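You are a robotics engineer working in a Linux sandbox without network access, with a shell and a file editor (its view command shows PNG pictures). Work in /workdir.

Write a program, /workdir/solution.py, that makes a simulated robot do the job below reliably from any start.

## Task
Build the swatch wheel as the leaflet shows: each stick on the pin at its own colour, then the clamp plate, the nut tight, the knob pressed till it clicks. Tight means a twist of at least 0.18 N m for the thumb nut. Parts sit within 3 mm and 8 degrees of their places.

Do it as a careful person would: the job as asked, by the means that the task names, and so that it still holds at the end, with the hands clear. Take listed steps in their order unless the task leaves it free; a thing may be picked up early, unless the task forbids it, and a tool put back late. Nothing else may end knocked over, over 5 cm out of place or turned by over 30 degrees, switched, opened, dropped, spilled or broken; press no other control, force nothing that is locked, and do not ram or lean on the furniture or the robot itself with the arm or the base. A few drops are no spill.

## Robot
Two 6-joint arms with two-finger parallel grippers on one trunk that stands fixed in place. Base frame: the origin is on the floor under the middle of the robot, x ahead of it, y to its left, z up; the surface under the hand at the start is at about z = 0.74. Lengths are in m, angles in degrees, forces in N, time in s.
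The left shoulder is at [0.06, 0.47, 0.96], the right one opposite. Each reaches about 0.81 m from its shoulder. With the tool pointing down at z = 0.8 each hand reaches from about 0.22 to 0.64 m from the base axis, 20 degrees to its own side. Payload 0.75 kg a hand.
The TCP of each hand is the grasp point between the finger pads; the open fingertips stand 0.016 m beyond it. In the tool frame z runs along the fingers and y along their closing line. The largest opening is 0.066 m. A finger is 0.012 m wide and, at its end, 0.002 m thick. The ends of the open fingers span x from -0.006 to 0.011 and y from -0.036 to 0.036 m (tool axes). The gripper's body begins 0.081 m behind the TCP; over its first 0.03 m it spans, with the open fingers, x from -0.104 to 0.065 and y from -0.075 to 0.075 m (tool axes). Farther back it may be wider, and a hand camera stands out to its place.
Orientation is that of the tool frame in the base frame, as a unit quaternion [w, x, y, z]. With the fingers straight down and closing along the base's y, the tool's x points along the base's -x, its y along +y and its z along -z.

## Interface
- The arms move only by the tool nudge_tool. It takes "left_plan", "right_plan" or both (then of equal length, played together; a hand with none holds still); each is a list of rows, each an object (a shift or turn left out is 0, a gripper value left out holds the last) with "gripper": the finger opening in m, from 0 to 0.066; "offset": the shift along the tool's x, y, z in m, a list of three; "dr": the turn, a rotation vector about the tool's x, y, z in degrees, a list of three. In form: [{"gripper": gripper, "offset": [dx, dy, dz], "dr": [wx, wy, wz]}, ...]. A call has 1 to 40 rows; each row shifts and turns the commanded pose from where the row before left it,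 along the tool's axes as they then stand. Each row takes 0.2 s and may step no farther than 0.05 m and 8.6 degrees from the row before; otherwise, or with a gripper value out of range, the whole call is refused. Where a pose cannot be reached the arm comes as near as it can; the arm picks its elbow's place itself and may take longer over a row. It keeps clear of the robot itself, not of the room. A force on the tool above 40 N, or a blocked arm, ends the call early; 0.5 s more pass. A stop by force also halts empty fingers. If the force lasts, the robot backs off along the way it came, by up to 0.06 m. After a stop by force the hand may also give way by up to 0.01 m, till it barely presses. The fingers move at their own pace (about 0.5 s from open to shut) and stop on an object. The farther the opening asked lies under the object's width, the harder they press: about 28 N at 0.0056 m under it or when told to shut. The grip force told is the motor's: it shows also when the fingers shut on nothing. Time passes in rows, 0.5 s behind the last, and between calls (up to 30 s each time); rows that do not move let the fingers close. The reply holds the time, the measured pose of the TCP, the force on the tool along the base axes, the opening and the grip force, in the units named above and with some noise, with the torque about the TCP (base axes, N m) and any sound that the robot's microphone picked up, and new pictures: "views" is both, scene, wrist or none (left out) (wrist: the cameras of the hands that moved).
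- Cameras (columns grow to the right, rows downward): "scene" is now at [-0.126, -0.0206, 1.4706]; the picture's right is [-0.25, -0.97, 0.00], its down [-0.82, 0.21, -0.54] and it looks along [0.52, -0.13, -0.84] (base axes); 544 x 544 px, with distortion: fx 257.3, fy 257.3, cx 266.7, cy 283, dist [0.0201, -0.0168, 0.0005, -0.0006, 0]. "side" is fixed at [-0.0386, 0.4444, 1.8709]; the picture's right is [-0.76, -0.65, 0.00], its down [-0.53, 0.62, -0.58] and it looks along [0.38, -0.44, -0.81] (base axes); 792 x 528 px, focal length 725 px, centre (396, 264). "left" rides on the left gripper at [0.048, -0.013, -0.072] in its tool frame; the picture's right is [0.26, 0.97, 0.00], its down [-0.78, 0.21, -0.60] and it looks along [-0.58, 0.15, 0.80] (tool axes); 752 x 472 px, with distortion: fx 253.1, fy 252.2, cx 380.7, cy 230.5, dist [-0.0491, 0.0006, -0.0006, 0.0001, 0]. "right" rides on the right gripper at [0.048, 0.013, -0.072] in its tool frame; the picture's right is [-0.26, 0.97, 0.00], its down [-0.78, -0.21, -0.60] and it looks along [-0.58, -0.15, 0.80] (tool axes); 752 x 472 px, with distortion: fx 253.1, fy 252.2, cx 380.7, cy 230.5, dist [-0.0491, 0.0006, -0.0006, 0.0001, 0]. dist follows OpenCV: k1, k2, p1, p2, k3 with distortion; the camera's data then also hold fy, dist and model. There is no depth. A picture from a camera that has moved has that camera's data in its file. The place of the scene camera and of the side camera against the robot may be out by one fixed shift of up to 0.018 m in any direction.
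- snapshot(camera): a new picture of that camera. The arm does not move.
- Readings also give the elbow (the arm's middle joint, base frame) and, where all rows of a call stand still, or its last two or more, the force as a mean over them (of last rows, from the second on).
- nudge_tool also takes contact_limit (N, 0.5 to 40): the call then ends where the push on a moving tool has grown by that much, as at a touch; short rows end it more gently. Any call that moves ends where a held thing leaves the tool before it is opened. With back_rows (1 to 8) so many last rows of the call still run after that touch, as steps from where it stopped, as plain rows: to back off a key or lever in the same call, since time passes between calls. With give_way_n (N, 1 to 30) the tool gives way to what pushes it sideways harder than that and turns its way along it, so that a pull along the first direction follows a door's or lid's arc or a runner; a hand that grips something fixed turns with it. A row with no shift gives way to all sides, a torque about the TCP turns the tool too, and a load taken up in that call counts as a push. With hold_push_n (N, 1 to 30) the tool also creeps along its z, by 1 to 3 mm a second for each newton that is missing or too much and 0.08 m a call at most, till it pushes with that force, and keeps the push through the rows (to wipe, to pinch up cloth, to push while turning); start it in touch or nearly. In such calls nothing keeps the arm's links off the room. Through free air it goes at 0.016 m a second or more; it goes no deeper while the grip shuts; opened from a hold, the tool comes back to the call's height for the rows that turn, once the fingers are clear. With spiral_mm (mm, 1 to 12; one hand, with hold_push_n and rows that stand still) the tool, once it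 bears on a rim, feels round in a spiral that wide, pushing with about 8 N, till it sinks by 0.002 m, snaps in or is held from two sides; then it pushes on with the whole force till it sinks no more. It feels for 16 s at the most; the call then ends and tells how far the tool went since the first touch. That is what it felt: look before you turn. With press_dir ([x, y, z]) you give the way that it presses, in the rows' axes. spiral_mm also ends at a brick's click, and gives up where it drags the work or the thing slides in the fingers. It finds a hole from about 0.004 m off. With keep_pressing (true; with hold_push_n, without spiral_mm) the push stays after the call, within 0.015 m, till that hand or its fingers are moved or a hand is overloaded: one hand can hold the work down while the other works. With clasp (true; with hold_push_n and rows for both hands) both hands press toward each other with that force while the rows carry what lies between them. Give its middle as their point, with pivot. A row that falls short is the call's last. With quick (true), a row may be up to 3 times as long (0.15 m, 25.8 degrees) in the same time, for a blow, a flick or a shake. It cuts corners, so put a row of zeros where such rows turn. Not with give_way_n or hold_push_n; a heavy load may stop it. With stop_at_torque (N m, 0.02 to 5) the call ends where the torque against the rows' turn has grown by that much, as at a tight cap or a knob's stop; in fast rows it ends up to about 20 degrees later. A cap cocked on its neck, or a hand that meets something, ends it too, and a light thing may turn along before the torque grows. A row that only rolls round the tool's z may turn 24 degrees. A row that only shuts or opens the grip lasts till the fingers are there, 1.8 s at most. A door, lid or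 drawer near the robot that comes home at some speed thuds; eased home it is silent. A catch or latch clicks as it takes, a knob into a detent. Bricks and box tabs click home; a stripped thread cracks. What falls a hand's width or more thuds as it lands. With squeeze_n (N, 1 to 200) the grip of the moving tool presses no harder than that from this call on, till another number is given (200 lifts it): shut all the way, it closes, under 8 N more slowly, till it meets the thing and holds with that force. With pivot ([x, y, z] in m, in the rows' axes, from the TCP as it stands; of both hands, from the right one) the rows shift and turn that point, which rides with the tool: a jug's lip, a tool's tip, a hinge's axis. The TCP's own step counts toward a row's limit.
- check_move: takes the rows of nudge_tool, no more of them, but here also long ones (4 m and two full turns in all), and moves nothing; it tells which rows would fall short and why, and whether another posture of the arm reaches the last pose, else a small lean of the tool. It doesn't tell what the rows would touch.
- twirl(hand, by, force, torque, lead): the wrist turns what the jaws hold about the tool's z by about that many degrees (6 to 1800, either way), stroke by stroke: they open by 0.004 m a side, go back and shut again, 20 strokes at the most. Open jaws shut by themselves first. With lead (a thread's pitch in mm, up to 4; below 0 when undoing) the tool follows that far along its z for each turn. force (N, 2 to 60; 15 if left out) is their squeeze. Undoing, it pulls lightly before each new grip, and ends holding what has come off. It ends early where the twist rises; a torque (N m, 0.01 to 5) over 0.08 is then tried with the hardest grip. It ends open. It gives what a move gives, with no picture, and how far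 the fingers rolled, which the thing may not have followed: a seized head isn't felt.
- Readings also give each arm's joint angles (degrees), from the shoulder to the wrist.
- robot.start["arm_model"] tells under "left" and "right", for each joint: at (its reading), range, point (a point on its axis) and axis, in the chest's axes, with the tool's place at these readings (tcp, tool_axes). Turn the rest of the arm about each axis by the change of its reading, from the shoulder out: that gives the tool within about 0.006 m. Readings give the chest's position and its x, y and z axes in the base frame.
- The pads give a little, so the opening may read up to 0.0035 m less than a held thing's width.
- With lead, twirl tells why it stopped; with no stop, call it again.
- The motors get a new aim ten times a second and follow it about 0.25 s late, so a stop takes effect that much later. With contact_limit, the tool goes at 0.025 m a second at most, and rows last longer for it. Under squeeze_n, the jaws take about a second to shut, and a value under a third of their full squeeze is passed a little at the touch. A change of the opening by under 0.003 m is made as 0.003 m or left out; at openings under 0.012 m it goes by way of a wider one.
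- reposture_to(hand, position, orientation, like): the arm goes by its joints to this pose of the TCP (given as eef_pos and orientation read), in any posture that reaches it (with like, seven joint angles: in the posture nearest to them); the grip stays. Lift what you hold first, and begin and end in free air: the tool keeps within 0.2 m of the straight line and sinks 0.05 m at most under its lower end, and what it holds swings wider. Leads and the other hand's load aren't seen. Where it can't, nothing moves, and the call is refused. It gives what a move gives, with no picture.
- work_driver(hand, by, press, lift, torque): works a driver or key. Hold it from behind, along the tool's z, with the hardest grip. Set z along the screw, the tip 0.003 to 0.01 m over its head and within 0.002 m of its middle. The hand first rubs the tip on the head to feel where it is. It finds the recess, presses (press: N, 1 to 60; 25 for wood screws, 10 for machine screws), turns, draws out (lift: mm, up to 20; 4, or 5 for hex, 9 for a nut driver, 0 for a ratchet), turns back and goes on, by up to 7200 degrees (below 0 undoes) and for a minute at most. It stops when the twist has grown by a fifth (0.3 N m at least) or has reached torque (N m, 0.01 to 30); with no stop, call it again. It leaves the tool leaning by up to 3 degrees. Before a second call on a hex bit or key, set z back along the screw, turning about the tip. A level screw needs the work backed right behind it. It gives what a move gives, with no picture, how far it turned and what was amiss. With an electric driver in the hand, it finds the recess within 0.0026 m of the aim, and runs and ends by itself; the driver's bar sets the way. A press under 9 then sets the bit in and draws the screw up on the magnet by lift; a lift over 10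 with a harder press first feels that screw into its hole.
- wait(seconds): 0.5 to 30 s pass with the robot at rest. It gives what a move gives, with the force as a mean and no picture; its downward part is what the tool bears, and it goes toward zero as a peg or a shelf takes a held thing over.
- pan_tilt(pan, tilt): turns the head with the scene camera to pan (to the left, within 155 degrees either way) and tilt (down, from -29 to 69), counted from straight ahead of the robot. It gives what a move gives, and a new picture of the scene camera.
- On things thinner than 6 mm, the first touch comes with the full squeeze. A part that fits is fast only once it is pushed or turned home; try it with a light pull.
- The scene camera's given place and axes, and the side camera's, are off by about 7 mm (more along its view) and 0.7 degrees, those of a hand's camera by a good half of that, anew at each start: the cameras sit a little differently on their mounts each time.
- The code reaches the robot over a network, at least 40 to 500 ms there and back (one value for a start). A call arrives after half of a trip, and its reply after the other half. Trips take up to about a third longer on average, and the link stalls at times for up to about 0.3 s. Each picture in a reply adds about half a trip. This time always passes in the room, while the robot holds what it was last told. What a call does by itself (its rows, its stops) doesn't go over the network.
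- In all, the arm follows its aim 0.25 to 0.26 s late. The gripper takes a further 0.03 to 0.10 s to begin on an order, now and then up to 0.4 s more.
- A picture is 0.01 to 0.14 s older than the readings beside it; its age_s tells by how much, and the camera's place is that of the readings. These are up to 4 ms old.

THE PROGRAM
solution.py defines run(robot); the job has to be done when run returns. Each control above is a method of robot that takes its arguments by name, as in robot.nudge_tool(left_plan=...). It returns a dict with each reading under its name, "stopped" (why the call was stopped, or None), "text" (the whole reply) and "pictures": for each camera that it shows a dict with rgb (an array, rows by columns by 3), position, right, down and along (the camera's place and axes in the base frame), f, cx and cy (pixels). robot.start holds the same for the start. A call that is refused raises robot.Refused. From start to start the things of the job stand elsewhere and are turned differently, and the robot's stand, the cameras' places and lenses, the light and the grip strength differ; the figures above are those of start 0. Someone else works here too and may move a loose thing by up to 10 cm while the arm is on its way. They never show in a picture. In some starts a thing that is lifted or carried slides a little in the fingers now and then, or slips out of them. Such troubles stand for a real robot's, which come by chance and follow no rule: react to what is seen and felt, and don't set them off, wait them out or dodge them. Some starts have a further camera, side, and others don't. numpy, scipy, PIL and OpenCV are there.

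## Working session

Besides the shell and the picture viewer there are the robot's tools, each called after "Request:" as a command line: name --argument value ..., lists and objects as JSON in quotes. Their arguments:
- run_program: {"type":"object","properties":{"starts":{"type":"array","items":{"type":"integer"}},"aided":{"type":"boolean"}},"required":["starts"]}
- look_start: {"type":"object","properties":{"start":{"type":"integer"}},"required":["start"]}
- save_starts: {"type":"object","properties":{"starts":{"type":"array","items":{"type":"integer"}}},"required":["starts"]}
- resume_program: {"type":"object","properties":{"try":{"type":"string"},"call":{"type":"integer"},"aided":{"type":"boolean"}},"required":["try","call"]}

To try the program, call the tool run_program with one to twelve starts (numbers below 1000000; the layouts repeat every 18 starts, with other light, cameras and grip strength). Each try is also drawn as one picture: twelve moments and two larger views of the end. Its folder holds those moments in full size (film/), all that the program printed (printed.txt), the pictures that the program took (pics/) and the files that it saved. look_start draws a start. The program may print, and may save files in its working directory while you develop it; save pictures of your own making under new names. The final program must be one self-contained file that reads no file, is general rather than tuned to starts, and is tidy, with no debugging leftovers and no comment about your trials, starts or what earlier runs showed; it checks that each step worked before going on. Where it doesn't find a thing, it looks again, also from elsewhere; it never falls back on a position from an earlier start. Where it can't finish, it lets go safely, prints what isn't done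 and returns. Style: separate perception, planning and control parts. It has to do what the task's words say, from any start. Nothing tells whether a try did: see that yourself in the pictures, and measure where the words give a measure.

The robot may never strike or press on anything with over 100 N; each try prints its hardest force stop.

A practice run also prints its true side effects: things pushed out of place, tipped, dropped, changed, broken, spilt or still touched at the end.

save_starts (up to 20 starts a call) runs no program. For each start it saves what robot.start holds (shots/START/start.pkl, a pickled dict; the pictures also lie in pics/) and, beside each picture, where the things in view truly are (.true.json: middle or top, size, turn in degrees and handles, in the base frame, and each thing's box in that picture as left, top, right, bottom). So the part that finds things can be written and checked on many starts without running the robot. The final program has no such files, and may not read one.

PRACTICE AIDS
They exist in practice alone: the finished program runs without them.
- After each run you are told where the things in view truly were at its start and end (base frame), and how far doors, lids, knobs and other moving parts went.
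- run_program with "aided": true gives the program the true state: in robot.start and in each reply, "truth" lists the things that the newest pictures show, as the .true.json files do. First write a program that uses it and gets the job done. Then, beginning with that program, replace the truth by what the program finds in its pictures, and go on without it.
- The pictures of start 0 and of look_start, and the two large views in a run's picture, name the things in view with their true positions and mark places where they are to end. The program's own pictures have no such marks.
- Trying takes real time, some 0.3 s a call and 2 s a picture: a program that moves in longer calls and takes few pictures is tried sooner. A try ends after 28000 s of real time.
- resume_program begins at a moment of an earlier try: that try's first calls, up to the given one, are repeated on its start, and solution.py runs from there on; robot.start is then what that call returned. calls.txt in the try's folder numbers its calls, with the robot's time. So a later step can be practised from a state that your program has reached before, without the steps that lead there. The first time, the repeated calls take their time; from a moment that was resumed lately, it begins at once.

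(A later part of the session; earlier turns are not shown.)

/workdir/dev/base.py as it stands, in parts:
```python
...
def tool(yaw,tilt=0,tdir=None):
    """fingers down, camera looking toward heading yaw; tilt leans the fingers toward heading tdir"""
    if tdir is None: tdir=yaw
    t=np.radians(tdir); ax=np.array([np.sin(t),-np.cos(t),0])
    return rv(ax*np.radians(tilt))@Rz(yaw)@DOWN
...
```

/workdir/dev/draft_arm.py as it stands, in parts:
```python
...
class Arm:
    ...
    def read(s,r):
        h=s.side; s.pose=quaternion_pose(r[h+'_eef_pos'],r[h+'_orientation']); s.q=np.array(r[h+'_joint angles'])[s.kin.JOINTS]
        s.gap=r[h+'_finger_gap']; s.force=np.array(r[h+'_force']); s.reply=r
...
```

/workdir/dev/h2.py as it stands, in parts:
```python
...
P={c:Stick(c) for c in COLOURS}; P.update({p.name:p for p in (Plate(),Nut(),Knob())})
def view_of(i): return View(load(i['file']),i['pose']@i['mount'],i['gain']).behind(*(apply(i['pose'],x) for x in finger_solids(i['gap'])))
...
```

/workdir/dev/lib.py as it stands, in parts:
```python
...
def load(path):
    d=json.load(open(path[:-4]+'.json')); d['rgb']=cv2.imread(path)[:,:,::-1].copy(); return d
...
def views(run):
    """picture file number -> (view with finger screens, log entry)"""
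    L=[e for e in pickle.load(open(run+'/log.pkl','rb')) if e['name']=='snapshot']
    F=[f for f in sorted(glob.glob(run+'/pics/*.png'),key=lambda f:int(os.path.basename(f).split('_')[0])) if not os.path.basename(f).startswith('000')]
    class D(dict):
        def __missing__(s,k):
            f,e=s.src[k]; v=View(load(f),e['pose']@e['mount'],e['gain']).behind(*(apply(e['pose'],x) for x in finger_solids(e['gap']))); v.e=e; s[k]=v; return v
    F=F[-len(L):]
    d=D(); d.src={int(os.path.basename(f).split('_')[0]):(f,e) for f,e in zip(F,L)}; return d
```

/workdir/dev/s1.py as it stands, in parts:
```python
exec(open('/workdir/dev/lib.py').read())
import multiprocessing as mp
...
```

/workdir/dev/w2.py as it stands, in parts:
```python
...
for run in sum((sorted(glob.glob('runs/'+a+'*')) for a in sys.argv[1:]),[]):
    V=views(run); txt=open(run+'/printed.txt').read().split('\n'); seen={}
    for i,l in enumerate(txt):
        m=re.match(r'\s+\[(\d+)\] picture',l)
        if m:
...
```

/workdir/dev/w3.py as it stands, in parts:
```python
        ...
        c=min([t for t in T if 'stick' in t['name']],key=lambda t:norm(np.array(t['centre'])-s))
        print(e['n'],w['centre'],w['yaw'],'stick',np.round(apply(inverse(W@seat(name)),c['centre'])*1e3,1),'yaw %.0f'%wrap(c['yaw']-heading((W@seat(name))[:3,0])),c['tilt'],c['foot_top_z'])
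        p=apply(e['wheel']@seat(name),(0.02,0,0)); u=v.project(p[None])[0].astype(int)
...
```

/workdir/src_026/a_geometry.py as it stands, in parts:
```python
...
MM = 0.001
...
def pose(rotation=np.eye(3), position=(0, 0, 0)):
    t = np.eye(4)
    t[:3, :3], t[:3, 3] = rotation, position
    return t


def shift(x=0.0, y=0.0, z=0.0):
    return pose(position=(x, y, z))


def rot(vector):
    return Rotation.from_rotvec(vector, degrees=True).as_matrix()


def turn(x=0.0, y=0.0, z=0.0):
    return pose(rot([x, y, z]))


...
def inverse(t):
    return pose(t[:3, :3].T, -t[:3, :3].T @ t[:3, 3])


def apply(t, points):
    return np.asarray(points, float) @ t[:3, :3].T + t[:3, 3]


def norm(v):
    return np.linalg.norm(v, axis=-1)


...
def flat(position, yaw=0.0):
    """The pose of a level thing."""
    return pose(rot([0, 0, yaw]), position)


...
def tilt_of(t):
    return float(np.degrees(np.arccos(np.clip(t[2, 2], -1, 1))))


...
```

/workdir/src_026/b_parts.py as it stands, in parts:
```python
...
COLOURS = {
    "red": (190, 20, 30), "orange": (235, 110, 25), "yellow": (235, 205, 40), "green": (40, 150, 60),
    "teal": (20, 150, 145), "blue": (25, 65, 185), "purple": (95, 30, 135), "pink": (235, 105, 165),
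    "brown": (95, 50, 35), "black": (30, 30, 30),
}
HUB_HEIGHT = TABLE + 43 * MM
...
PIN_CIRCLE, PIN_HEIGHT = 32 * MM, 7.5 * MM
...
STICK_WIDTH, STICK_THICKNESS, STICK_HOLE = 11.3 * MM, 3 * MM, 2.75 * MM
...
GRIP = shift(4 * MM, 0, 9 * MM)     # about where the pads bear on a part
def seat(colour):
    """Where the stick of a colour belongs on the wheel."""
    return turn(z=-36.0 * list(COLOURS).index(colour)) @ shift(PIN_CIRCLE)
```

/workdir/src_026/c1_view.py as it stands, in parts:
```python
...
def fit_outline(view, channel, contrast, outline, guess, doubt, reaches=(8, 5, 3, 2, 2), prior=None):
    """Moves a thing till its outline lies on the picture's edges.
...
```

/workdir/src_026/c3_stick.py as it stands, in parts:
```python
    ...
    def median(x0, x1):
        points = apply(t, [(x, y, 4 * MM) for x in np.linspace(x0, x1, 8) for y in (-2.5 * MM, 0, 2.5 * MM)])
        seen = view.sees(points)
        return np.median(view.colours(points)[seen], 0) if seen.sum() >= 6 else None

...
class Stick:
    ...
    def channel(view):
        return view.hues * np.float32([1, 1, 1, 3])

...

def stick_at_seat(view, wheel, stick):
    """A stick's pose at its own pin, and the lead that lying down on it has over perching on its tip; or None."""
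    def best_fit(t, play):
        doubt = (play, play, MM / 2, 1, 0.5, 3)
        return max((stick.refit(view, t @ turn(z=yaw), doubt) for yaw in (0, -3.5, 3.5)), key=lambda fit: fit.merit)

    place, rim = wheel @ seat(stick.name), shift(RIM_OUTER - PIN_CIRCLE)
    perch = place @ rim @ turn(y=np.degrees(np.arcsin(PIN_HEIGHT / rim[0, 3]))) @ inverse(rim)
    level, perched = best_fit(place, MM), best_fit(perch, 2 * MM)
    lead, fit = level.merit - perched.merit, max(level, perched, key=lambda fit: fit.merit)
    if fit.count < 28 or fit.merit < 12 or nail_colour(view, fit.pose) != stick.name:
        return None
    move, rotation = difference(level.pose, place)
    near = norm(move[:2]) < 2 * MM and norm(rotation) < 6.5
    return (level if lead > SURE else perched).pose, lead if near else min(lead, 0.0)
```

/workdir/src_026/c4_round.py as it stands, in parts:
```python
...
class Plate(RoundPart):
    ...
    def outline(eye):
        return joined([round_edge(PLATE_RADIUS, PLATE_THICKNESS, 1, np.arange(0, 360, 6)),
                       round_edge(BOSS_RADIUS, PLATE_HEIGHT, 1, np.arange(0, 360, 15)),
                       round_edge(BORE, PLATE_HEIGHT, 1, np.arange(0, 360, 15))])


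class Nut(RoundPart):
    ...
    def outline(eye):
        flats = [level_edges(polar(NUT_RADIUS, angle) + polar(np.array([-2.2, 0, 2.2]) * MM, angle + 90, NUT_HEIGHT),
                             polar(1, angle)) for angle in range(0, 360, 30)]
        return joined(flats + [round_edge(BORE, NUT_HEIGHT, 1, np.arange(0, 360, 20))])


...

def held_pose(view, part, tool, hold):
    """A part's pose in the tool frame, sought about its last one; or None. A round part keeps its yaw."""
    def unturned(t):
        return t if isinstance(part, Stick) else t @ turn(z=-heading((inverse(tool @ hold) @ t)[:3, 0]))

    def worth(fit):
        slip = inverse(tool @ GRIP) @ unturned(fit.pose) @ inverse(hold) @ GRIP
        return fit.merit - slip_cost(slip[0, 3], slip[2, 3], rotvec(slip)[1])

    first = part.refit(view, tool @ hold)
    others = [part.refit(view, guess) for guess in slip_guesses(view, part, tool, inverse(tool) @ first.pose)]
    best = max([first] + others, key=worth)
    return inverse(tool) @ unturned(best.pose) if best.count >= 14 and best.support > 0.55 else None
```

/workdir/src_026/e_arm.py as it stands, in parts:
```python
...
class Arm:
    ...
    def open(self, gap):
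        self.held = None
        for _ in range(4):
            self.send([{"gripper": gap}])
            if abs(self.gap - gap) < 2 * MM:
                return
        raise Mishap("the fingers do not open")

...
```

```bash
cd /workdir && export OMP_NUM_THREADS=1 && cat > dev/t1.py <<'E'
# t1.py run line_a line_b : the threading pictures with the true offsets of the hole from the pin's tip
exec(open('/workdir/dev/lib.py').read())
import re
run=sys.argv[1]; L={e['n']:e for e in pickle.load(open(run+'/log.pkl','rb'))}; n=None
def true_hole(e,name):
    T=e['r']['truth']; w=[t for t in T if 'base' in t['name']]
    if not w: return None
    w=w[0]; S=flat(np.r_[w['centre'][:2],HUB_HEIGHT],w['yaw']+90)@seat(name); est=apply(e['pose']@e['hold'],(0.037,0,0.003)) if e['held'] else apply(S,(0.037,0,0))
    c=min([t for t in T if 'stick' in t['name']],key=lambda t:norm(np.array(t['centre'])-est))
    return 'TRUE mid %s tilt %d z %s'%(np.round(apply(inverse(S),c['centre'])*1e3-[37,0,3],0),c['tilt'],np.round(np.array(c['foot_top_z'])*1e3-783))
for l in open(run+'/printed.txt').read().split('\n')[int(sys.argv[2])-1:int(sys.argv[3])]:
    m=re.match(r'\s+\[(\d+)\] picture',l)
    if m: n=int(m[1]); last=''
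    if l.startswith('# fit_stick'): name=l.split()[-1]
    if 'held_pose' in l: last=l.split('->')[1].split('yaw')[0]
    if 'offset' in l or 'stick_at_seat' in l: print(n,re.sub(' +',' ',last+l.split('->')[1]),'g %.1f'%(L[n]['gap']*1e3),'q5 %.0f'%L[n]['q'][5],true_hole(L[n],name))
    elif l.startswith(('#','Try')): print(l)
E
python3 dev/t1.py runs/026_start39 151 463;python3 dev/t1.py runs/026_start39 689 924
```

```text
# fit_stick orange
# take left orange
# thread_pin left
116  [26.4 0.6 5.3] tilt(2.1 -0.1) [-0.3 2. 1.6] g 7.9 q5 -25 TRUE mid [-4. -1. 10.] tilt 4 z [ 7. 19.]
122  [25.7 0.5 4.2] tilt(2.6 -0.3) [-0.9 -2.4 -2.6] g 7.6 q5 -24 TRUE mid [ 1. -1.  7.] tilt 5 z [ 4. 16.]
132  [25.6 0.5 3.9] tilt(3.1 -0.4) [ 0.5 -0.6 -1.9] g 7.2 q5 -25 TRUE mid [-1. -0.  7.] tilt 11 z [ 3. 18.]
140  [25.7 0.5 3.9] tilt(3.0 -0.6) [-0. 0. -1.7] g 7.2 q5 -25 TRUE mid [-2. -0.  7.] tilt 11 z [ 3. 18.]
146  [26.2 0.3 2.1] tilt(1.3 -0.9) [-0.2 1.4 0.1] g 7.2 q5 -25 TRUE mid [-3. -1.  7.] tilt 11 z [ 3. 18.]
157  [26.5 0.2 0.8] tilt(0.4 -1.1) [-0.7 3.1 0.8] g 7.2 q5 -26 TRUE mid [-4. -2.  8.] tilt 10 z [ 4. 17.]
168  [26.1 0.3 2. ] tilt(1.4 -1.6) [ 1.5 -0.5 -1.2] g 7.2 q5 -26 TRUE mid [-1.  1.  8.] tilt 10 z [ 6. 16.]
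176  [25.8 0.5 3.2] tilt(1.9 -1.9) [ 0.3 0.6 -1.8] g 7.2 q5 -26 TRUE mid [-2. -0.  8.] tilt 9 z [ 5. 17.]
187  [25.9 0.4 3. ] tilt(2.0 -2.1) [-1.8 0.7 -1.3] g 7.2 q5 -26 TRUE mid [-2. -2.  8.] tilt 9 z [ 4. 17.]
198  [26. 0.4 2.3] tilt(1.6 -2.3) [-0.9 4.8 -0.2] g 7.2 q5 -26 TRUE mid [-6. -2.  8.] tilt 9 z [ 4. 18.]
Trying again: the orange stick does not go onto its pin
# recover
# fit_stick orange
# thread_pin left
204  [26.1 0.4 2. ] tilt(1.0 -2.5) [0.7 4.9 0. ] g 7.2 q5 -26 TRUE mid [-6.  0.  8.] tilt 9 z [ 4. 18.]
Trying again: the orange stick has slipped out
# recover
# fit_stick orange
# inspect_sticks
216  [308.2 -30.5 791.2] tilt(-0.4 -8.7) yaw -90.6 -17.683506740773385 g 20.2 q5 -26 TRUE mid [ 0. -0.  2.] tilt 9 z [-5. 15.]
# take right orange
221  None g 65.9 q5 139 TRUE mid [ 0. -0.  2.] tilt 9 z [-5. 15.]
# thread_pin right
230  [23.8 -0.5 7. ] tilt(-6.0 -0.2) [-0.6 0.8 3.8] g 9.7 q5 152 TRUE mid [-3. -1. 13.] tilt 3 z [10. 21.]
237  [23.7 -0.6 7.1] tilt(-6.0 -0.1) [ 0.3 0.8 -3.7] g 9.7 q5 152 TRUE mid [-3.  0.  6.] tilt 2 z [ 4. 14.]
# inspect_sticks
245  [311. -26.2 790. ] tilt(-0.5 -8.8) yaw -96.7 -14.508214771379428 g 65.9 q5 153 TRUE mid [-3.  0.  2.] tilt 9 z [-5. 15.]
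Trying again: the orange stick is not on its pin
# recover
# fit_stick orange
# take right orange
251  [315.1 -25. 791.6] tilt(-0.6 -8.4) yaw -96.8 -6.606020757323179 g 65.9 q5 145 TRUE mid [-3.  0.  2.] tilt 9 z [-5. 15.]
# thread_pin right
260  [26.1 -0.5 11.6] tilt(1.3 -0.3) [ 2. -1.6 3.9] g 9.7 q5 149 TRUE mid [-0.  3. 12.] tilt 1 z [11. 19.]
265  [25.6 -0.7 12.6] tilt(0.4 -0.3) [ 0.7 2.1 -3.9] g 9.7 q5 149 TRUE mid [-4.  0.  5.] tilt 4 z [ 1. 14.]
271  [25.2 -0.9 11.8] tilt(-3.1 -0.4) [-0.7 0.6 -4.6] g 9.7 q5 150 TRUE mid [-2. -0.  3.] tilt 7 z [-2. 15.]
# inspect_sticks
278  [310.7 -25.4 790.9] tilt(-0.8 -8.9) yaw -95.9 -15.507345521830281 g 65.9 q5 150 TRUE mid [-3. -1.  2.] tilt 9 z [-5. 15.]
Trying again: the orange stick is not on its pin
# recover
# fit_stick orange
# take right orange
282  [313.1 -24.9 791.4] tilt(-0.8 -8.7) yaw -95.7 -4.984064125201247 g 65.9 q5 145 TRUE mid [-3. -1.  2.] tilt 9 z [-5. 15.]
# thread_pin right
291  [25.3 -0.5 11.2] tilt(1.1 -0.5) [ 2.2 -0.7 3.3] g 9.7 q5 150 TRUE mid [-1.  3. 12.] tilt 1 z [10. 19.]
297  [25.2 -0.4 10.8] tilt(0.3 -0.7) [-0.1 -0.9 -7.9] g 9.7 q5 150 TRUE mid [ 0. -0.  0.] tilt 2 z [-1.  8.]
# inspect_sticks
302  [310.1 -26.8 783.5] tilt(-0.0 0.4) yaw -96.1 7.687090344086087 g 65.9 q5 151 TRUE mid [ 0. -0.  0.] tilt 0 z [0. 6.]
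# fit_stick yellow
# fit_stick pink
# take left pink
# thread_pin left
463  [26.9 0.8 4. ] tilt(0.7 0.3) [1.2 1.3 0.3] g 7.9 q5 109 TRUE mid [ 1. -0.  9.] tilt 1 z [ 9. 16.]
468  [27.7 0.5 1.7] tilt(0.3 0.4) [ 0.6 -1.1 -0.7] g 7.6 q5 108 TRUE mid [-0. -1.  6.] tilt 2 z [ 5. 14.]
474  [27.3 0.5 1.9] tilt(1.0 -0.2) [ 1.4 -1.6 -1. ] g 7.2 q5 108 TRUE mid [-1. -2.  7.] tilt 7 z [ 5. 16.]
480  [27.3 0.6 2.1] tilt(1.5 -0.4) [ 0.4 -0.4 -0.9] g 7.2 q5 108 TRUE mid [-0. -1.  7.] tilt 9 z [ 4. 16.]
487  [27.3 0.6 1.6] tilt(1.3 -0.5) [ 1.1 0. -0.2] g 7.2 q5 107 TRUE mid [-0. -1.  8.] tilt 11 z [ 4. 17.]
494  [27.4 0.5 1.2] tilt(1.0 -0.6) [-0.4 -0.8 0.1] g 7.2 q5 107 TRUE mid [-1. -0.  8.] tilt 11 z [ 4. 17.]
502  [27.5 0.5 1. ] tilt(0.9 -0.7) [ 1.7 -1.3 0. ] g 7.2 q5 107 TRUE mid [-0. -2.  8.] tilt 10 z [ 5. 17.]
509  [27.2 0.6 1.7] tilt(1.6 -1.0) [ 1.1 0.3 -0.6] g 7.2 q5 108 TRUE mid [ 1. -0.  8.] tilt 10 z [ 5. 17.]
517  [27.5 0.5 0.8] tilt(1.0 -1.5) [ 0.3 -1.4 0.6] g 7.2 q5 107 TRUE mid [-1. -2.  8.] tilt 10 z [ 4. 17.]
528  [26.7 0.6 1.1] tilt(0.5 -1.7) [1.3 0.4 0.1] g 7.2 q5 108 TRUE mid [ 1. -0.  8.] tilt 9 z [ 5. 17.]
Trying again: the pink stick does not go onto its pin
# recover
# fit_stick pink
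# thread_pin left
534  [27.7 0.4 0.2] tilt(0.3 -2.1) [-0.7 -0. 3.2] g 7.2 q5 109 TRUE mid [-0.  0. 11.] tilt 9 z [ 9. 19.]
538  [27.7 0.4 0.3] tilt(0.4 -2.2) [-0.3 -0.6 0.6] g 7.2 q5 109 TRUE mid [-1. -0.  8.] tilt 8 z [ 6. 16.]
548  [27.7 0.4 0.3] tilt(0.4 -2.3) [ 0.5 -0.4 0.7] g 7.2 q5 108 TRUE mid [-0. -1.  8.] tilt 8 z [ 6. 16.]
556  [27.6 0.4 0.2] tilt(0.4 -2.4) [-0.2 0.3 0.7] g 7.2 q5 108 TRUE mid [-0.  0.  8.] tilt 8 z [ 6. 16.]
563  [27.6 0.4 0.4] tilt(0.4 -2.6) [1. 0.1 0.6] g 7.2 q5 108 TRUE mid [ 1. -1.  8.] tilt 8 z [ 6. 16.]
Trying again: the pink stick has slipped out
# recover
# fit_stick pink
# inspect_sticks
573  None g 20.2 q5 108 TRUE mid [ 1. -0.  2.] tilt 9 z [-5. 15.]
576  [332.3 24.9 791.1] tilt(5.2 6.2) yaw 53.8 -26.44685163868605 g 20.2 q5 1 TRUE mid [ 1. -0.  2.] tilt 9 z [-5. 15.]
# take left pink
579  [329.8 23.9 791.2] tilt(5.5 6.2) yaw 52.9 -8.205166013906076 g 65.5 q5 105 TRUE mid [ 1. -0.  2.] tilt 9 z [-5. 15.]
# thread_pin left
588  [26.8 0.6 9.7] tilt(0.6 0.2) [-1.2 -0. 2.7] g 9.7 q5 107 TRUE mid [-1.  1. 10.] tilt 2 z [ 8. 17.]
592  [26.7 0.4 9.3] tilt(-0.2 0.6) [ 0. -0.1 -6.1] g 9.7 q5 108 TRUE mid [-0.  0.  1.] tilt 2 z [-1.  8.]
# inspect_sticks
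600  [328.8 25.9 784.6] tilt(-0.4 -0.5) yaw 50.3 27.831164470712082 g 65.9 q5 108 TRUE mid [-0.  0.  0.] tilt 0 z [0. 6.]
# fit_stick brown
```

```bash
cd /workdir && export OMP_NUM_THREADS=1; python3 dev/t1.py runs/026_start45 444 678;python3 dev/t1.py runs/026_start48 178 247; python3 dev/t1.py runs/026_start47 548 760; (python3 dev/h1.py dev/h_c.pkl runs/026_start{23,28,35,39,42,45} & python3 dev/h1.py dev/h_d.pkl runs/026_start{47,48,49,50,57,58}; wait)
```

```text
# fit_stick brown
# take right brown
# thread_pin right
305  [27.1 -0.4 8.3] tilt(1.1 -0.5) [0.6 0.3 4.3] g 9.9 q5 162 TRUE mid [-0.  0. 11.] tilt 2 z [10. 19.]
309  [26.1 -0.4 9.2] tilt(1.2 -0.8) [-0.5 -1.9 -6.4] g 9.9 q5 162 TRUE mid [ 1. -0.  2.] tilt 1 z [1. 9.]
317  [24.4 -1.3 9.8] tilt(-4.3 -0.9) [-1.5 -0. -5.7] g 9.9 q5 162 TRUE mid [-1.  0.  2.] tilt 9 z [-5. 15.]
# inspect_sticks
322  [302.9 -31. 791.2] tilt(-2.1 -8.6) yaw -103.8 -15.977428119477786 g 66.1 q5 162 TRUE mid [-1. -1.  2.] tilt 9 z [-5. 15.]
Trying again: the brown stick is not on its pin
# recover
# fit_stick brown
# take right brown
326  [302.6 -30.9 791.3] tilt(-2.1 -8.5) yaw -103.8 -7.531142946642063 g 66.1 q5 160 TRUE mid [-1. -1.  2.] tilt 9 z [-5. 15.]
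# thread_pin right
335  [26. -0.6 12.6] tilt(1.3 -0.7) [-0.6 -1.1 1.7] g 9.9 q5 164 TRUE mid [-0.  0. 11.] tilt 1 z [10. 17.]
341  [26.2 -0.2 9.7] tilt(-3.6 -1.0) [ 0.9 1.7 -0.9] g 9.9 q5 163 TRUE mid [-3.  1.  4.] tilt 6 z [-1. 14.]
348  [25.6 -0.9 8.8] tilt(-9.8 -1.1) [-0.4 2. -3.4] g 9.9 q5 163 TRUE mid [-3.  1.  2.] tilt 9 z [-5. 15.]
354  [24.8 -0.9 8.5] tilt(-10.4 -1.1) [ 0. -0.5 -3.4] g 9.9 q5 165 TRUE mid [-2.  1.  6.] tilt 3 z [ 4. 14.]
# inspect_sticks
362  [303.1 -32.3 790.9] tilt(-1.9 -8.7) yaw -104.9 -25.350292304219014 g 66.1 q5 164 TRUE mid [-2.  1.  2.] tilt 9 z [-5. 15.]
Trying again: the brown stick is not on its pin
# recover
# fit_stick brown
# take right brown
368  [303.4 -31.6 791.2] tilt(-2.0 -8.6) yaw -104.6 -11.490511614170707 g 66.1 q5 161 TRUE mid [-2.  1.  2.] tilt 9 z [-5. 15.]
# thread_pin right
377  [25.7 -1. 13. ] tilt(2.4 -0.5) [0.1 0.1 3.5] g 9.9 q5 163 TRUE mid [-2.  1. 13.] tilt 3 z [11. 21.]
381  [26.3 -0.3 10.6] tilt(0.6 -0.7) [ 0.8 2.1 -1.3] g 9.9 q5 163 TRUE mid [-3.  1.  6.] tilt 3 z [ 3. 14.]
387  [25.1 -1. 10.1] tilt(-5.4 -0.8) [-1.6 -1.4 -5.1] g 9.9 q5 163 TRUE mid [-0.  0.  1.] tilt 8 z [-5. 14.]
396  [24.7 -1.2 10.6] tilt(-5.6 -1.0) [-0.2 1.6 -4.6] g 9.9 q5 164 TRUE mid [-3.  1.  6.] tilt 3 z [ 4. 14.]
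# inspect_sticks
404  [303.5 -30.4 791.3] tilt(-2.1 -8.5) yaw -104.9 -20.266378066484187 g 66.1 q5 164 TRUE mid [-3.  1.  2.] tilt 9 z [-5. 15.]
Trying again: the brown stick is not on its pin
# recover
# fit_stick brown
# take right brown
410  [303.2 -30. 791.7] tilt(-2.0 -8.4) yaw -104.6 -7.403782791940433 g 66.1 q5 161 TRUE mid [-3.  1.  2.] tilt 9 z [-5. 15.]
# thread_pin right
420  [27.4 -0.5 9.3] tilt(0.2 -0.3) [0.3 1.6 3.8] g 9.9 q5 164 TRUE mid [-1.  0. 11.] tilt 1 z [10. 18.]
425  [26.1 -0.5 11.4] tilt(1.0 -0.7) [-0.8 -1.1 -8.5] g 9.9 q5 163 TRUE mid [1. 1. 0.] tilt 0 z [0. 6.]
# inspect_sticks
430  [301.8 -32.9 783.6] tilt(0.0 0.2) yaw -104.1 20.537304257497148 g 65.4 q5 163 TRUE mid [1. 1. 0.] tilt 0 z [0. 6.]
# fit_stick black
# fit_stick yellow
# take right yellow
# thread_pin right
133  [26.8 0. 10.4] tilt(1.8 -0.2) [1.4 0.2 2.1] g 9.9 q5 -81 TRUE mid [-1. -0. 10.] tilt 2 z [ 9. 17.]
137  [27.1 -0. 10.1] tilt(1.8 -0.3) [-0.1 0.6 -5.9] g 9.9 q5 -80 TRUE mid [ 1. -0.  1.] tilt 2 z [-1.  9.]
# inspect_sticks
144  None g 66.0 q5 -80 TRUE mid [ 1. -0.  0.] tilt 0 z [0. 6.]
147  None g 66.0 q5 -1 TRUE mid [ 1. -0.  0.] tilt 0 z [0. 6.]
149  None g 66.0 q5 -89 TRUE mid [ 1. -0.  0.] tilt 0 z [0. 6.]
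151  None g 66.0 q5 88 TRUE mid [ 1. -0.  0.] tilt 0 z [0. 6.]
Trying again: the yellow stick is not on its pin
# recover
# fit_stick yellow
# inspect_sticks
153  None g 66.0 q5 88 TRUE mid [ 1. -0.  0.] tilt 0 z [0. 6.]
155  [282.3 15.5 784.2] tilt(0.4 -0.3) yaw 149.1 11.567840497047667 g 66.0 q5 -1 TRUE mid [ 1. -0.  0.] tilt 0 z [0. 6.]
# fit_stick green
# fit_stick pink
# take left pink
345  [304.6 4.1 783.2] tilt(-0.1 0.3) yaw 106.5 0.0 g 65.5 q5 165 TRUE mid [-3. -1.  2.] tilt 9 z [-5. 15.]
# thread_pin left
354  [26.4 0.7 1.6] tilt(-6.5 -0.6) [ 0.5 -0.5 3.5] g 8.8 q5 169 TRUE mid [-1. -2. 11.] tilt 4 z [10. 19.]
358  [24.6 0.2 0.7] tilt(-10.6 -1.1) [ 0.7 0.3 -1.9] g 8.8 q5 169 TRUE mid [-2. -1.  4.] tilt 7 z [ 0. 15.]
364  [24.8 0.6 0.4] tilt(-11.5 -1.0) [ 0.9 -1.1 -2.6] g 8.8 q5 170 TRUE mid [-3. -2.  5.] tilt 5 z [ 2. 14.]
371  [24.7 0.5 0.3] tilt(-11.6 -1.1) [ 0.4 -0.6 -2.7] g 8.7 q5 171 TRUE mid [-2. -1.  6.] tilt 4 z [ 3. 14.]
379  [24.7 0.6 0.3] tilt(-11.6 -1.2) [ 0.5 0.4 -2.8] g 8.7 q5 171 TRUE mid [-2. -1.  6.] tilt 4 z [ 3. 14.]
386  [24.5 0.6 0.6] tilt(-11.4 -1.3) [-1. -0.2 -3.1] g 8.7 q5 171 TRUE mid [-2. -0.  6.] tilt 4 z [ 3. 14.]
393  [24.6 0.5 0.4] tilt(-11.7 -1.5) [ 1.4 -0.8 -2.7] g 8.7 q5 171 TRUE mid [-3. -2.  6.] tilt 4 z [ 3. 14.]
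400  [24.7 0.4 0. ] tilt(-11.9 -1.4) [-0.3 0.1 -2.6] g 8.7 q5 171 TRUE mid [-2. -0.  6.] tilt 4 z [ 3. 14.]
406  [24.7 0.4 -0.1] tilt(-12.0 -1.5) [-0.4 -0.4 -2.4] g 8.7 q5 171 TRUE mid [-2. -1.  6.] tilt 4 z [ 3. 14.]
413  [24.8 0.3 -0.3] tilt(-12.1 -1.6) [ 1.3 0.3 -2.3] g 8.7 q5 171 TRUE mid [-2. -2.  6.] tilt 4 z [ 3. 14.]
Trying again: the pink stick does not go onto its pin
# recover
# fit_stick pink
# thread_pin left
419  [24.2 -0. -0.9] tilt(-13.0 -2.6) [-0.1 1.1 4. ] g 8.7 q5 171 TRUE mid [-1. -2. 11.] tilt 5 z [ 8. 20.]
424  [23.8 -0. -0.5] tilt(-13.1 -3.4) [ 0.1 0.1 -2.1] g 8.7 q5 172 TRUE mid [-3. -1.  6.] tilt 3 z [ 5. 14.]
431  [24. -0.1 -1.1] tilt(-13.4 -4.1) [-0.2 0.1 -1.6] g 8.6 q5 172 TRUE mid [-2. -0.  7.] tilt 2 z [ 5. 14.]
437  [25.5 -0.1 -2.8] tilt(-13.7 -4.5) [ 0.4 -2.1 -0.1] g 8.6 q5 172 TRUE mid [-3. -1.  7.] tilt 2 z [ 5. 14.]
444  [24.4 -0.2 -2.6] tilt(-14.2 -4.9) [ 0.2 1.9 -0.4] g 8.6 q5 173 TRUE mid [ 0. -1.  7.] tilt 1 z [ 6. 13.]
450  [24.2 -0.1 -2.1] tilt(-14.0 -5.4) [-1. -0.3 -1. ] g 8.6 q5 173 TRUE mid [-2. -0.  7.] tilt 1 z [ 7. 13.]
457  [25.3 0. -2.8] tilt(-13.8 -5.6) [ 1. -1.6 -0.3] g 8.6 q5 173 TRUE mid [-2. -1.  7.] tilt 1 z [ 7. 14.]
464  [25.3 -0.1 -2.5] tilt(-13.5 -5.5) [-0.4 0.9 -0.6] g 8.6 q5 174 TRUE mid [ 0. -1.  7.] tilt 1 z [ 6. 14.]
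471  [25.4 0. -3. ] tilt(-13.8 -5.8) [ 0.1 -1.1 -0.2] g 8.6 q5 174 TRUE mid [-2. -0.  7.] tilt 1 z [ 6. 14.]
478  [25.3 -0. -3. ] tilt(-13.8 -6.0) [ 1.5 0.5 -0. ] g 8.6 q5 174 TRUE mid [-1. -3.  7.] tilt 1 z [ 6. 14.]
Trying again: the pink stick does not go onto its pin
86 381
75 362
```

```bash
cd /workdir && export OMP_NUM_THREADS=1; sed -i "s#^S=pickle.load(open('/workdir/dev/h_a.pkl','rb')).*#S=sum((pickle.load(open('/workdir/dev/h_%s.pkl'%k,'rb')) for k in os.environ.get('SETS','abcd')),[])#" dev/h2.py; time python3 dev/h2.py stick; cp /tmp/h2.pkl /tmp/h2_base.pkl; python3 - <<'E'
import pickle,numpy as np
R=pickle.load(open('/tmp/h2.pkl','rb')); first={}
for r in R: first.setdefault((r['run'],r['name']),r)
by={}
for (run,n),r in first.items(): by.setdefault(run,[]).append(r['hold'][2,3]*1e3)
for k,v in by.items(): print(k,np.round(v).astype(int))
E
sed -n '/^def grips_for/,/^def threading_pose/p' src/d_kinematics.py
```

```text
Still running in the background as job /tmp/bash_jobs.1000/ab8f875e502c (pid 10757).
```

```bash
cd /tmp/bash_jobs.1000/ab8f875e502c; cat stdout stderr
```

```text
1725 views 0 none; time 0.60 931 tilt err mean -0.72 rms 1.86 >2.5: 74 >4: 28 pos [ 0.08 -0.05  0.61] [0.75 0.6  1.03] >2.5mm 61
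  026_start39 orange 140 True tilt 0.2 (0.1) true 11 [ 1.9  0.7 -1.2] [25.7  0.5  3.9] tilt(3.0 -0.6) yaw -179.1
  026_start39 orange 132 True tilt 0.4 (0.4) true 11 [ 1.5  1.1 -1.1] [25.6  0.5  3.9] tilt(3.1 -0.4) yaw -179.1
  026_start39 pink 487 True tilt 0.5 (-0.5) true 11 [ 1.   0.3 -1. ] [27.3  0.6  1.6] tilt(1.3 -0.5) yaw -179.8
  026_start39 pink 494 True tilt 0.3 (-0.3) true 11 [-0.   0.1 -0.6] [27.4  0.5  1.2] tilt(1.0 -0.6) yaw -179.9
  026_start39 orange 187 True tilt 0.2 (0.1) true 9 [ 1.1  0.5 -1.8] [25.9  0.4  3. ] tilt(2.0 -2.1) yaw -179.2
  026_start39 orange 146 True tilt 1.9 (-1.9) true 11 [ 1.6  0.5 -0.7] [26.2  0.3  2.1] tilt(1.3 -0.9) yaw -179.6
  026_start39 orange 176 True tilt 0.7 (0.6) true 9 [ 1.2  1.  -1.9] [25.8  0.5  3.2] tilt(1.9 -1.9) yaw -179.4
  023_start39 black 381 True tilt 3.9 (-3.9) true 13 [-0.2  0.7  1.4] [30.2 -0.2  0.3] tilt(1.4 -0.1) yaw -179.4
  026_start39 pink 502 True tilt 0.3 (-0.1) true 10 [ 0.5  0.3 -0.5] [27.5  0.5  1. ] tilt(0.9 -0.7) yaw -179.8
  026_start39 orange 168 True tilt 1.5 (1.2) true 10 [ 1.2  0.7 -1. ] [26.1  0.3  2. ] tilt(1.4 -1.6) yaw -179.2
  026_start39 pink 509 True tilt 0.7 (0.6) true 10 [ 0.3 -0.4 -0.7] [27.2  0.6  1.7] tilt(1.6 -1.0) yaw -179.4
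  026_start39 orange 157 True tilt 1.2 (-1.2) true 10 [ 0.8  0.9 -0.5] [26.5  0.2  0.8] tilt(0.4 -1.1) yaw -179.7
023_start19 [ 9  9  8  8  9  9 10  8  8  9]
023_start20 [8 9 9 8 8 7 6 9 7 7]
023_start23 [ 9  6 10 19]
023_start25 [ 8  8 10  9  8  8  9  8  7  7]
023_start26 [ 9  8  9 10  9  7  7 10  9  7]
023_start28 [10 10 14  9  8  9  7 10  8  8]
023_start33 [ 5  8  9  6  9 10 10  8  7  7]
023_start34 [ 9  8  7  9 10  4  8 10  9  9]
023_start35 [15  9  9  8 10 10  7  9  8  9]
023_start36 [ 7  9  9  8  8 10  9 11 10  8]
023_start39 [ 8  9 18  8  7  8  9  9  9  4]
023_start40 [8 8 8 9 9 8 8 8 7 8]
021_start0 [ 8 10  9  9  9  9  9 11  9  6]
021_start1 [ 9  7  4  8  6  8  6  8 10  6]
021_start11 [10  2  8  7  7  9  8  5  9 10]
021_start12 [ 9 10  9 10  9  9  6  9  8  6]
021_start13 [ 9  8  9  5 10  9  9 10  9 11]
021_start14 [ 6  8  5  7  9  9  7  9  8 10]
021_start15 [ 6  9  8  9 22  7  8 10  7  8]
021_start3 [ 7  7  9  9  7  8  8 10  9  9]
021_start4 [8 7 8 7 9 9 8 9 8 9]
021_start6 [9 8 4 9 9 7 7 8 7 8]
021_start9 [ 8  9  8  6  8 10  9  8  9  6]
020_start2 [ 8  5  6  7  4  5  9  9 10  8]
020_start5 [ 8  9 11  8  9  9  9  8 10 10]
020_start6 [11  8 10  7 11  8 10  9 11  7]
020_start8 [6 7 7 9 9 9 8 8 7 8]
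026_start23 [20  8  9  7  7  9  7  7 10  9]
026_start28 [ 8  8  9  8  9  9  5 10  8  8]
026_start35 [ 9  9  8  9  7  9 10 10  9  7]
026_start39 [ 9 10  9  9  8 14  8  7  9  8]
026_start42 [ 9  9  9  7  7  7  9  8 16  8]
026_start45 [ 6  8  8  8  9  8 10  8  8  8]
026_start47 [7 5 8 3 9 8 7 8]
026_start48 [6 7 8 9 7 8 7 4 9 8]
026_start49 [7 7 9 5 7 7 7 9 7 9]
026_start50 [ 5  8  7  7  8  9  7  9  8 10]
026_start57 [ 7  8 19  9  8 10  9  8  9  8]
026_start58 [9 6 9 8 8 9 9 4 6 7]
def grips_for(arm, part, t):
    """The ways in which an arm can take a part that lies at a pose, the handiest first."""
    if isinstance(part, Stick):
        stick = flat(t[:3, 3], heading(t[:3, 0])) if tilt_of(t) < 6 else t
        grips = [roomiest(arm, (stick_grip(stick, lean, twist) for twist in (0, 3, -3, 6, -6, 8, -8)))
                 for lean in (0, 3, -3, 6, -6, 9, -9, 12, 15, 18, 21, 24)]
    else:
        bearing = arm.kin.bearing(t[:3, 3])
        grips = [roomiest(arm, (round_grip(part, t[:3, 3], bearing, lean) for lean in range(0, 40, 3)))]
    rooms = [headroom(arm, grip) for grip in grips]
    return [grip for grip, room in zip(grips, rooms) if room > 0 and room >= min(4, max(rooms))]


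def grip_for(arm, part, t, wheel):
    """The handiest grip that also leaves room to thread the part onto the wheel; None if it cannot be taken."""
    grips = grips_for(arm, part, t)
    best = first_good(grips, lambda grip: room_to_thread(arm, wheel, part, expected_hold(part, grip, t)))
    return grips[0] if grips and best is None else best


def expected_hold(part, grip, t):
    """A part's pose in the tool frame once the closing fingers have lined it up."""
    hold = inverse(grip) @ t
    if isinstance(part, Stick):
        along = hold[:3, 0]
        hold = pose(rot([0, np.degrees(np.arctan2(-along[2], along[0])), 0]), hold[:3, 3])
    hold[1, 3] = 0.0
    return hold


def drag_goal(wheel, place):
    """From between the boards the wheel is first drawn nearly straight back; a turn allows for the arm's give."""
    (move, (_, _, yaw)), back = difference(place, wheel), wheel[0, 3] - place[0, 3]
    aside = np.clip(move[1], -back / 4, back / 4) if back > 0.06 else move[1]
    return displaced(wheel, [-back, aside, 0], UP * (yaw + np.clip(yaw, -3, 3)) * (back < 0.15))


def post_grip(arm, wheel, height, goal):
    """Across the post so that a finger pushes it toward the goal, as nearly as the reach allows."""
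    middle = wheel[:3, 3] + UP * height
    bearing = arm.kin.bearing(middle)
    aside = (heading(goal[:3, 3] - middle) - bearing) % 180 - 90
    ways = [(bearing + share * aside, lean) for share in (1, 0.75, 0.5, 0) for lean in range(0, 45, 4)]
    return roomiest(arm, (leaning(fingers_down(middle, toward + 180), toward, lean) @ shift(-3.5 * MM)
                          for toward, lean in ways + [(bearing, lean) for lean in (48, 52, 56)]), 5)


def rim_grip(arm, wheel):
    """Straight down across the rim, between the places of two sticks."""
    middles = apply(wheel, polar((RIM_INNER + RIM_OUTER) / 2, np.arange(18, 360, 36), -5.5 * MM))
    return roomiest(arm, (fingers_down(middle, heading(middle - wheel[:3, 3]) + 90 * arm.sign) @ PAD
                          for middle in sorted(middles, key=lambda middle: norm(middle - arm.kin.shoulder))))


def wheel_grip(arm, wheel, goal, fitted):
    """The grip for moving the wheel to a goal, and the width there. The post would slip in a mere turn."""
    if norm((goal - wheel)[:2, 3]) < SHORT_WAY:
        return rim_grip(arm, wheel), RIM_OUTER - RIM_INNER
    if Nut.name in fitted:
        return post_grip(arm, wheel, NUT_SEAT + 0.017, goal), Nut.width
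    if Plate.name in fitted:
        return post_grip(arm, wheel, 0.031, goal), Plate.width
    return post_grip(arm, wheel, 0.027, goal), 2 * POST_RADIUS


def drag_route(arm, wheel, goal):
    """The tool poses that take the gripped wheel toward a goal, as far as they can be reached."""
    (move, rotation), grip, route = difference(goal, wheel), inverse(wheel) @ arm.pose, []
    for share in np.linspace(0, 1, int(max(norm(move) / 0.012, norm(rotation) / 4)) + 2)[1:]:
        t = displaced(wheel, share * move * [1, 1, 0], share * rotation) @ grip
        if arm.room(t) < 2 and len(route) > 2:
            break
        route.append(t)
    return route


def upright_holds(arm, place, hold):
    """Tool poses that hold a part upright at a place, the handiest first."""
    yaw = arm.kin.bearing(place) + 180 - heading(inverse(hold)[:3, 0])
    return [flat(place, yaw + swivel) @ inverse(hold) for swivel in (0, 25, -25, 50, -50, 80, -80, 110, -110)]


def threading_pose(arm, wheel, part, hold):

real	9m48.745s
user	19m3.494s
sys	0m6.133s
```

```bash
cd /workdir && export OMP_NUM_THREADS=1; sed -n '/^def stick_grip/,/^def grips_for/p;/^def threading_pose/,/^def room_for/p' src/d_kinematics.py; cat > dev/h5.py <<'E'
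__name__='x'; exec(open('/workdir/dev/h2.py').read())
R=pickle.load(open('/tmp/h2_base.pkl','rb')); H={(r['run'],r['n']):r for r in R}
D=[]
for s in S:
    if s['name'] not in COLOURS: continue
    v=s['views'][:3]; z=[]
    for i in v:
        h=H[(s['run'][5:],i['n'])]['hold']; p=inverse(h)@GRIP; z.append(apply(h,(p[0,3],0,0))[2]*1e3)
    e=s['hold']; p=inverse(e)@GRIP
    D.append((np.median(z),np.std(z),v[0]['gap']*1e3,apply(e,(p[0,3],0,0))[2]*1e3,s['run'][5:],s['name'],np.round(z,1)))
a=np.array([d[:4] for d in D]); print(len(a),'depth pct',np.percentile(a[:,0],[0,1,5,25,50,75,95,99,100]).round(1),'std in seq',np.percentile(a[:,1],[50,90,99]).round(2),'exp',np.percentile(a[:,3],[0,1,5,25,50,75,95,99,100]).round(1))
print('depth-exp',np.percentile(a[:,0]-a[:,3],[0,1,5,25,50,75,95,99,100]).round(1))
for d in sorted(D,key=lambda d:d[0])[:22]+sorted(D,key=lambda d:d[0])[-6:]: print('%.1f gap %.1f exp %.1f'%(d[0],d[2],d[3]),d[4:])
print(np.percentile(a[:,2],[0,1,2,5,25,50,75,100]))
E
python3 dev/h5.py
```

```text
def stick_grip(stick, lean=0.0, twist=0.0):
    """Across the shaft, with the camera over the hole and the fingertips a little under the underside."""
    tips = stick @ shift(STICK_GRIP, 0, (5 * np.sin(np.radians(abs(lean))) - 6) * MM)
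    return tips @ turn(z=twist) @ turn(y=180 + lean) @ PAD


def round_grip(part, place, toward, lean, swivel=0.0):
    """From above with the part's axis through the TCP, the fingertips swung toward a heading."""
    middle = place + UP * (part.grip_floor + 7 * MM)
    depth = 16 * MM - (4.5 * MM - 9 * MM * np.sin(np.radians(lean))) / np.cos(np.radians(lean))
    return leaning(fingers_down(middle, toward + 180 + swivel), toward, lean) @ shift(z=-depth)


def grips_for(arm, part, t):
def threading_pose(arm, wheel, part, hold):
    """The tool pose that holds a part on the tip of its pin or post, or None."""
    if isinstance(part, Stick):
        return roomiest(arm, [wheel @ seat(part.name) @ shift(z=PIN_HEIGHT) @ inverse(hold)])
    return roomiest(arm, upright_holds(arm, wheel[:3, 3] + UP * POST_HEIGHT, hold))


def room_to_thread(arm, wheel, part, hold):
    return headroom(arm, threading_pose(arm, wheel, part, hold))


def turning_grip(arm, wheel, height):
    """Straight down about the nut at a height, with the wrist wound back for a stroke."""
    return flat(wheel[:3, 3] + UP * height, arm.kin.bearing(wheel[:3, 3]) + 180 + STROKE / 2) @ inverse(NUT_HOLD)


def pressing_pose(arm, wheel):
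    """With the shut fingertips on the knob's top."""
    top = wheel[:3, 3] + UP * (KNOB_SEAT + KNOB_HEIGHT)
    return fingers_down(top, arm.kin.bearing(top) + 180) @ PAD


def room_for(tasks, wheel):
406 depth pct [ 1.8  4.7  6.4  7.5  8.4  9.1 10.1 11.3 16.6] std in seq [0.25 0.62 1.16] exp [ 2.3  7.2  7.6  8.6  9.3  9.7 10.2 10.9 16.1]
depth-exp [-5.  -3.3 -2.4 -1.4 -0.7 -0.3  0.5  1.1  2. ]
1.8 gap 8.5 exp 2.3 ('026_start47', 'pink', array([1. , 1.8, 2. ]))
2.4 gap 8.6 exp 6.7 ('023_start39', 'black', array([3.9, 2.4, 1.7]))
3.8 gap 9.0 exp 7.3 ('026_start39', 'pink', array([6.2, 2.6, 3.8]))
4.1 gap 8.8 exp 9.0 ('026_start47', 'pink', array([4.1, 4. , 4.3]))
4.6 gap 8.5 exp 7.2 ('020_start2', 'teal', array([4.6, 4.9, 3.6]))
5.3 gap 8.5 exp 7.3 ('020_start2', 'orange', array([5. , 5.3, 5.3]))
5.3 gap 9.7 exp 7.4 ('026_start58', 'pink', array([4.6, 5.3, 5.6]))
5.7 gap 8.5 exp 7.7 ('020_start2', 'blue', array([5.3, 5.7, 5.7]))
5.8 gap 9.9 exp 7.3 ('026_start48', 'pink', array([5.5, 5.8, 5.8]))
5.8 gap 9.9 exp 7.4 ('021_start14', 'yellow', array([5.6, 5.8, 6. ]))
6.0 gap 8.4 exp 7.3 ('021_start1', 'purple', array([5.7, 6. , 6.4]))
6.0 gap 9.9 exp 7.4 ('020_start8', 'red', array([5.9, 6. , 6.2]))
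6.0 gap 10.0 exp 8.4 ('026_start58', 'orange', array([6. , 5.7, 6.4]))
6.0 gap 9.2 exp 9.5 ('023_start33', 'purple', array([6.6, 6. , 4.8]))
6.1 gap 9.8 exp 8.4 ('021_start1', 'black', array([6.5, 6.1, 6. ]))
6.2 gap 9.9 exp 7.6 ('020_start8', 'yellow', array([6.2, 6. , 7.1]))
6.2 gap 9.9 exp 7.2 ('021_start9', 'green', array([6.4, 6.2, 6. ]))
6.2 gap 9.7 exp 8.2 ('026_start39', 'black', array([7.7, 6.2, 5.5]))
6.3 gap 9.8 exp 7.5 ('026_start42', 'green', array([6.4, 6.1, 6.3]))
6.3 gap 9.9 exp 8.4 ('026_start49', 'orange', array([6.8, 6.2, 6.3]))
6.3 gap 9.8 exp 8.0 ('023_start23', 'orange', array([5.7, 6.5, 6.3]))
6.4 gap 8.6 exp 8.2 ('026_start39', 'orange', array([8.5, 6.4, 4.5]))
11.3 gap 10.1 exp 11.3 ('021_start15', 'teal', array([11.5, 11.1, 11.3]))
11.3 gap 9.9 exp 9.4 ('021_start0', 'yellow', array([ 9. , 11.3, 11.5]))
11.7 gap 9.9 exp 10.7 ('026_start45', 'brown', array([11.7, 11.6, 12.1]))
11.8 gap 9.9 exp 9.8 ('026_start49', 'pink', array([ 8.9, 12.1, 11.8]))
12.0 gap 9.9 exp 10.1 ('026_start45', 'brown', array([11.2, 12. , 12.1]))
16.6 gap 9.7 exp 16.1 ('020_start5', 'teal', array([15.9, 16.6, 16.8]))
[ 8.4    8.505  9.     9.7    9.8    9.9    9.9   10.1  ]
```

```bash
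cd /workdir && export OMP_NUM_THREADS=1; cat > dev/h6.py <<'E'
# h6.py : variants of the fit after contact
__name__='x'; exec(open('/workdir/dev/h2.py').read())
B={(r['run'],r['n']):r for r in pickle.load(open('/tmp/h2_base.pkl','rb'))}
def about_fit(view,part,guess,x,doubt,prior=None,reaches=(6,4,3,2,2),outline=None):
    p=np.array([x,0,STICK_THICKNESS/2]); outline=outline or part.outline
    def o(eye):
        e=outline(eye+p).copy(); e[0]-=p; return e
    f=fit_outline(view,part.channel(view),part.contrast,o,guess@shift(*p),doubt,reaches,None if prior is None else prior@shift(*p))
    return f._replace(pose=f.pose@shift(*-p))
def firm(view,part,tool,hold,doubt,px=3*MM,outline=None):
    x=(inverse(hold)@shift(px,0,9*MM))[0,3]; p=shift(x,0,STICK_THICKNESS/2)
    fits=[]
    for pitch in (0,4,8,12,-4):
        g=tool@hold@p@turn(y=pitch)@inverse(p); f=about_fit(view,part,g,x,doubt,outline=outline); fits.append((f.merit-abs(pitch)/4,f))
    return inverse(tool)@max(fits,key=lambda a:a[0])[1].pose
VAR={'a':lambda v,p,t,h:firm(v,p,t,h,(0.7*MM,0.5*MM,0.25*MM,1,3,1)),
     'b':lambda v,p,t,h:firm(v,p,t,h,(0.3*MM,0.3*MM,0.1*MM,1,3,1)),
     'c':lambda v,p,t,h:firm(v,p,t,h,(0.3*MM,0.3*MM,0.1*MM,1,3,1),0*MM),
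     'd':lambda v,p,t,h:firm(v,p,t,h,(0.1*MM,0.3*MM,0.05*MM,1,3,1))}
def rep(s):
    part=P[s['name']]; run=s['run'][5:]; res=[]; H={k:B[(run,s['views'][2]['n'])]['hold'] for k in VAR}
    for i in s['views'][3:8]:
        v=view_of(i); H['base']=B[(run,i['n'])]['hold']
        for k,f in VAR.items(): H[k]=f(v,part,i['pose'],H[k])
        if i['wheel'] is None or i['rel'][2]>0.02 or i['gap']<9.3*MM: continue
        r=dict(run=run,n=i['n'],true=i['true']['tilt'],zs=np.array(i['true']['foot_top_z'])-HUB_HEIGHT)
        for k,h in H.items():
            rel=inverse(i['wheel'])@i['pose']@h; e=(apply(rel,(0.037,0,0.003))-rot([0,0,-i['wyaw']-90])@i['rel'])@seat(s['name'])[:3,:3]
            r[k]=np.r_[e*1e3,tilt_of(rel)-r['true'],(rel[2,3]-PIN_HEIGHT)*1e3,np.degrees(rel[2,0])]
        res.append(r)
    return res
S=[s for s in S if s['name'] in COLOURS and len(s['views'])>3]
with mp.Pool(2) as p: R=sum(p.map(rep,S,4),[])
pickle.dump(R,open('/tmp/h6.pkl','wb'))
for sel,name in ((R,'all'),([r for r in R if r['true']>=4],'tipped')):
    print(name,len(sel))
    for k in ['base']+list(VAR):
        E=np.array([r[k][:4] for r in sel]); print(' ',k,E.mean(0).round(2),E.std(0).round(2),'>2mm',(norm(E[:,:3]-[0,0,0.5])>2).sum(),'>3deg',(abs(E[:,3])>3).sum())
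E
time python3 dev/h6.py
```

```text
Traceback (most recent call last):
  File "/workdir/dev/h6.py", line 33, in <module>
    with mp.Pool(2) as p: R=sum(p.map(rep,S,4),[])
                                ~~~~~^^^^^^^^^
_pickle.PicklingError: Can't pickle <function rep at 0x7f2edd3c20c0>: import of module 'x' failed

real	0m0.773s
user	0m0.625s
sys	0m0.107s
```

```bash
cd /workdir && export OMP_NUM_THREADS=1; sed -i "2s/\$/; __name__='__main__'/" dev/h6.py; time python3 dev/h6.py
```

```text
all 445
  base [ 0.06 -0.1   0.62 -0.37] [0.72 0.58 1.08 1.01] >2mm 45 >3deg 6
  a [-0.02 -0.1   0.69 -0.45] [0.62 0.57 0.92 0.94] >2mm 33 >3deg 2
  b [-0.06 -0.1   0.68 -0.47] [0.6  0.57 0.93 0.97] >2mm 34 >3deg 3
  c [-0.07 -0.1   0.71 -0.43] [0.6  0.57 0.91 0.94] >2mm 34 >3deg 3
  d [-0.06 -0.1   0.67 -0.49] [0.62 0.57 0.94 0.96] >2mm 34 >3deg 2
tipped 63
  base [ 0.29 -0.19  0.26 -1.13] [0.97 0.71 1.6  1.28] >2mm 15 >3deg 5
  a [ 0.2  -0.19  0.31 -1.07] [0.63 0.64 0.93 1.  ] >2mm 5 >3deg 2
  b [ 0.19 -0.19  0.29 -1.14] [0.59 0.63 0.92 1.11] >2mm 5 >3deg 3
  c [ 0.14 -0.19  0.43 -0.95] [0.6  0.63 0.87 1.04] >2mm 5 >3deg 2
  d [ 0.12 -0.19  0.29 -1.16] [0.59 0.63 0.92 1.09] >2mm 5 >3deg 2
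real	2m17.241s
user	4m25.353s
sys	0m3.946s
```

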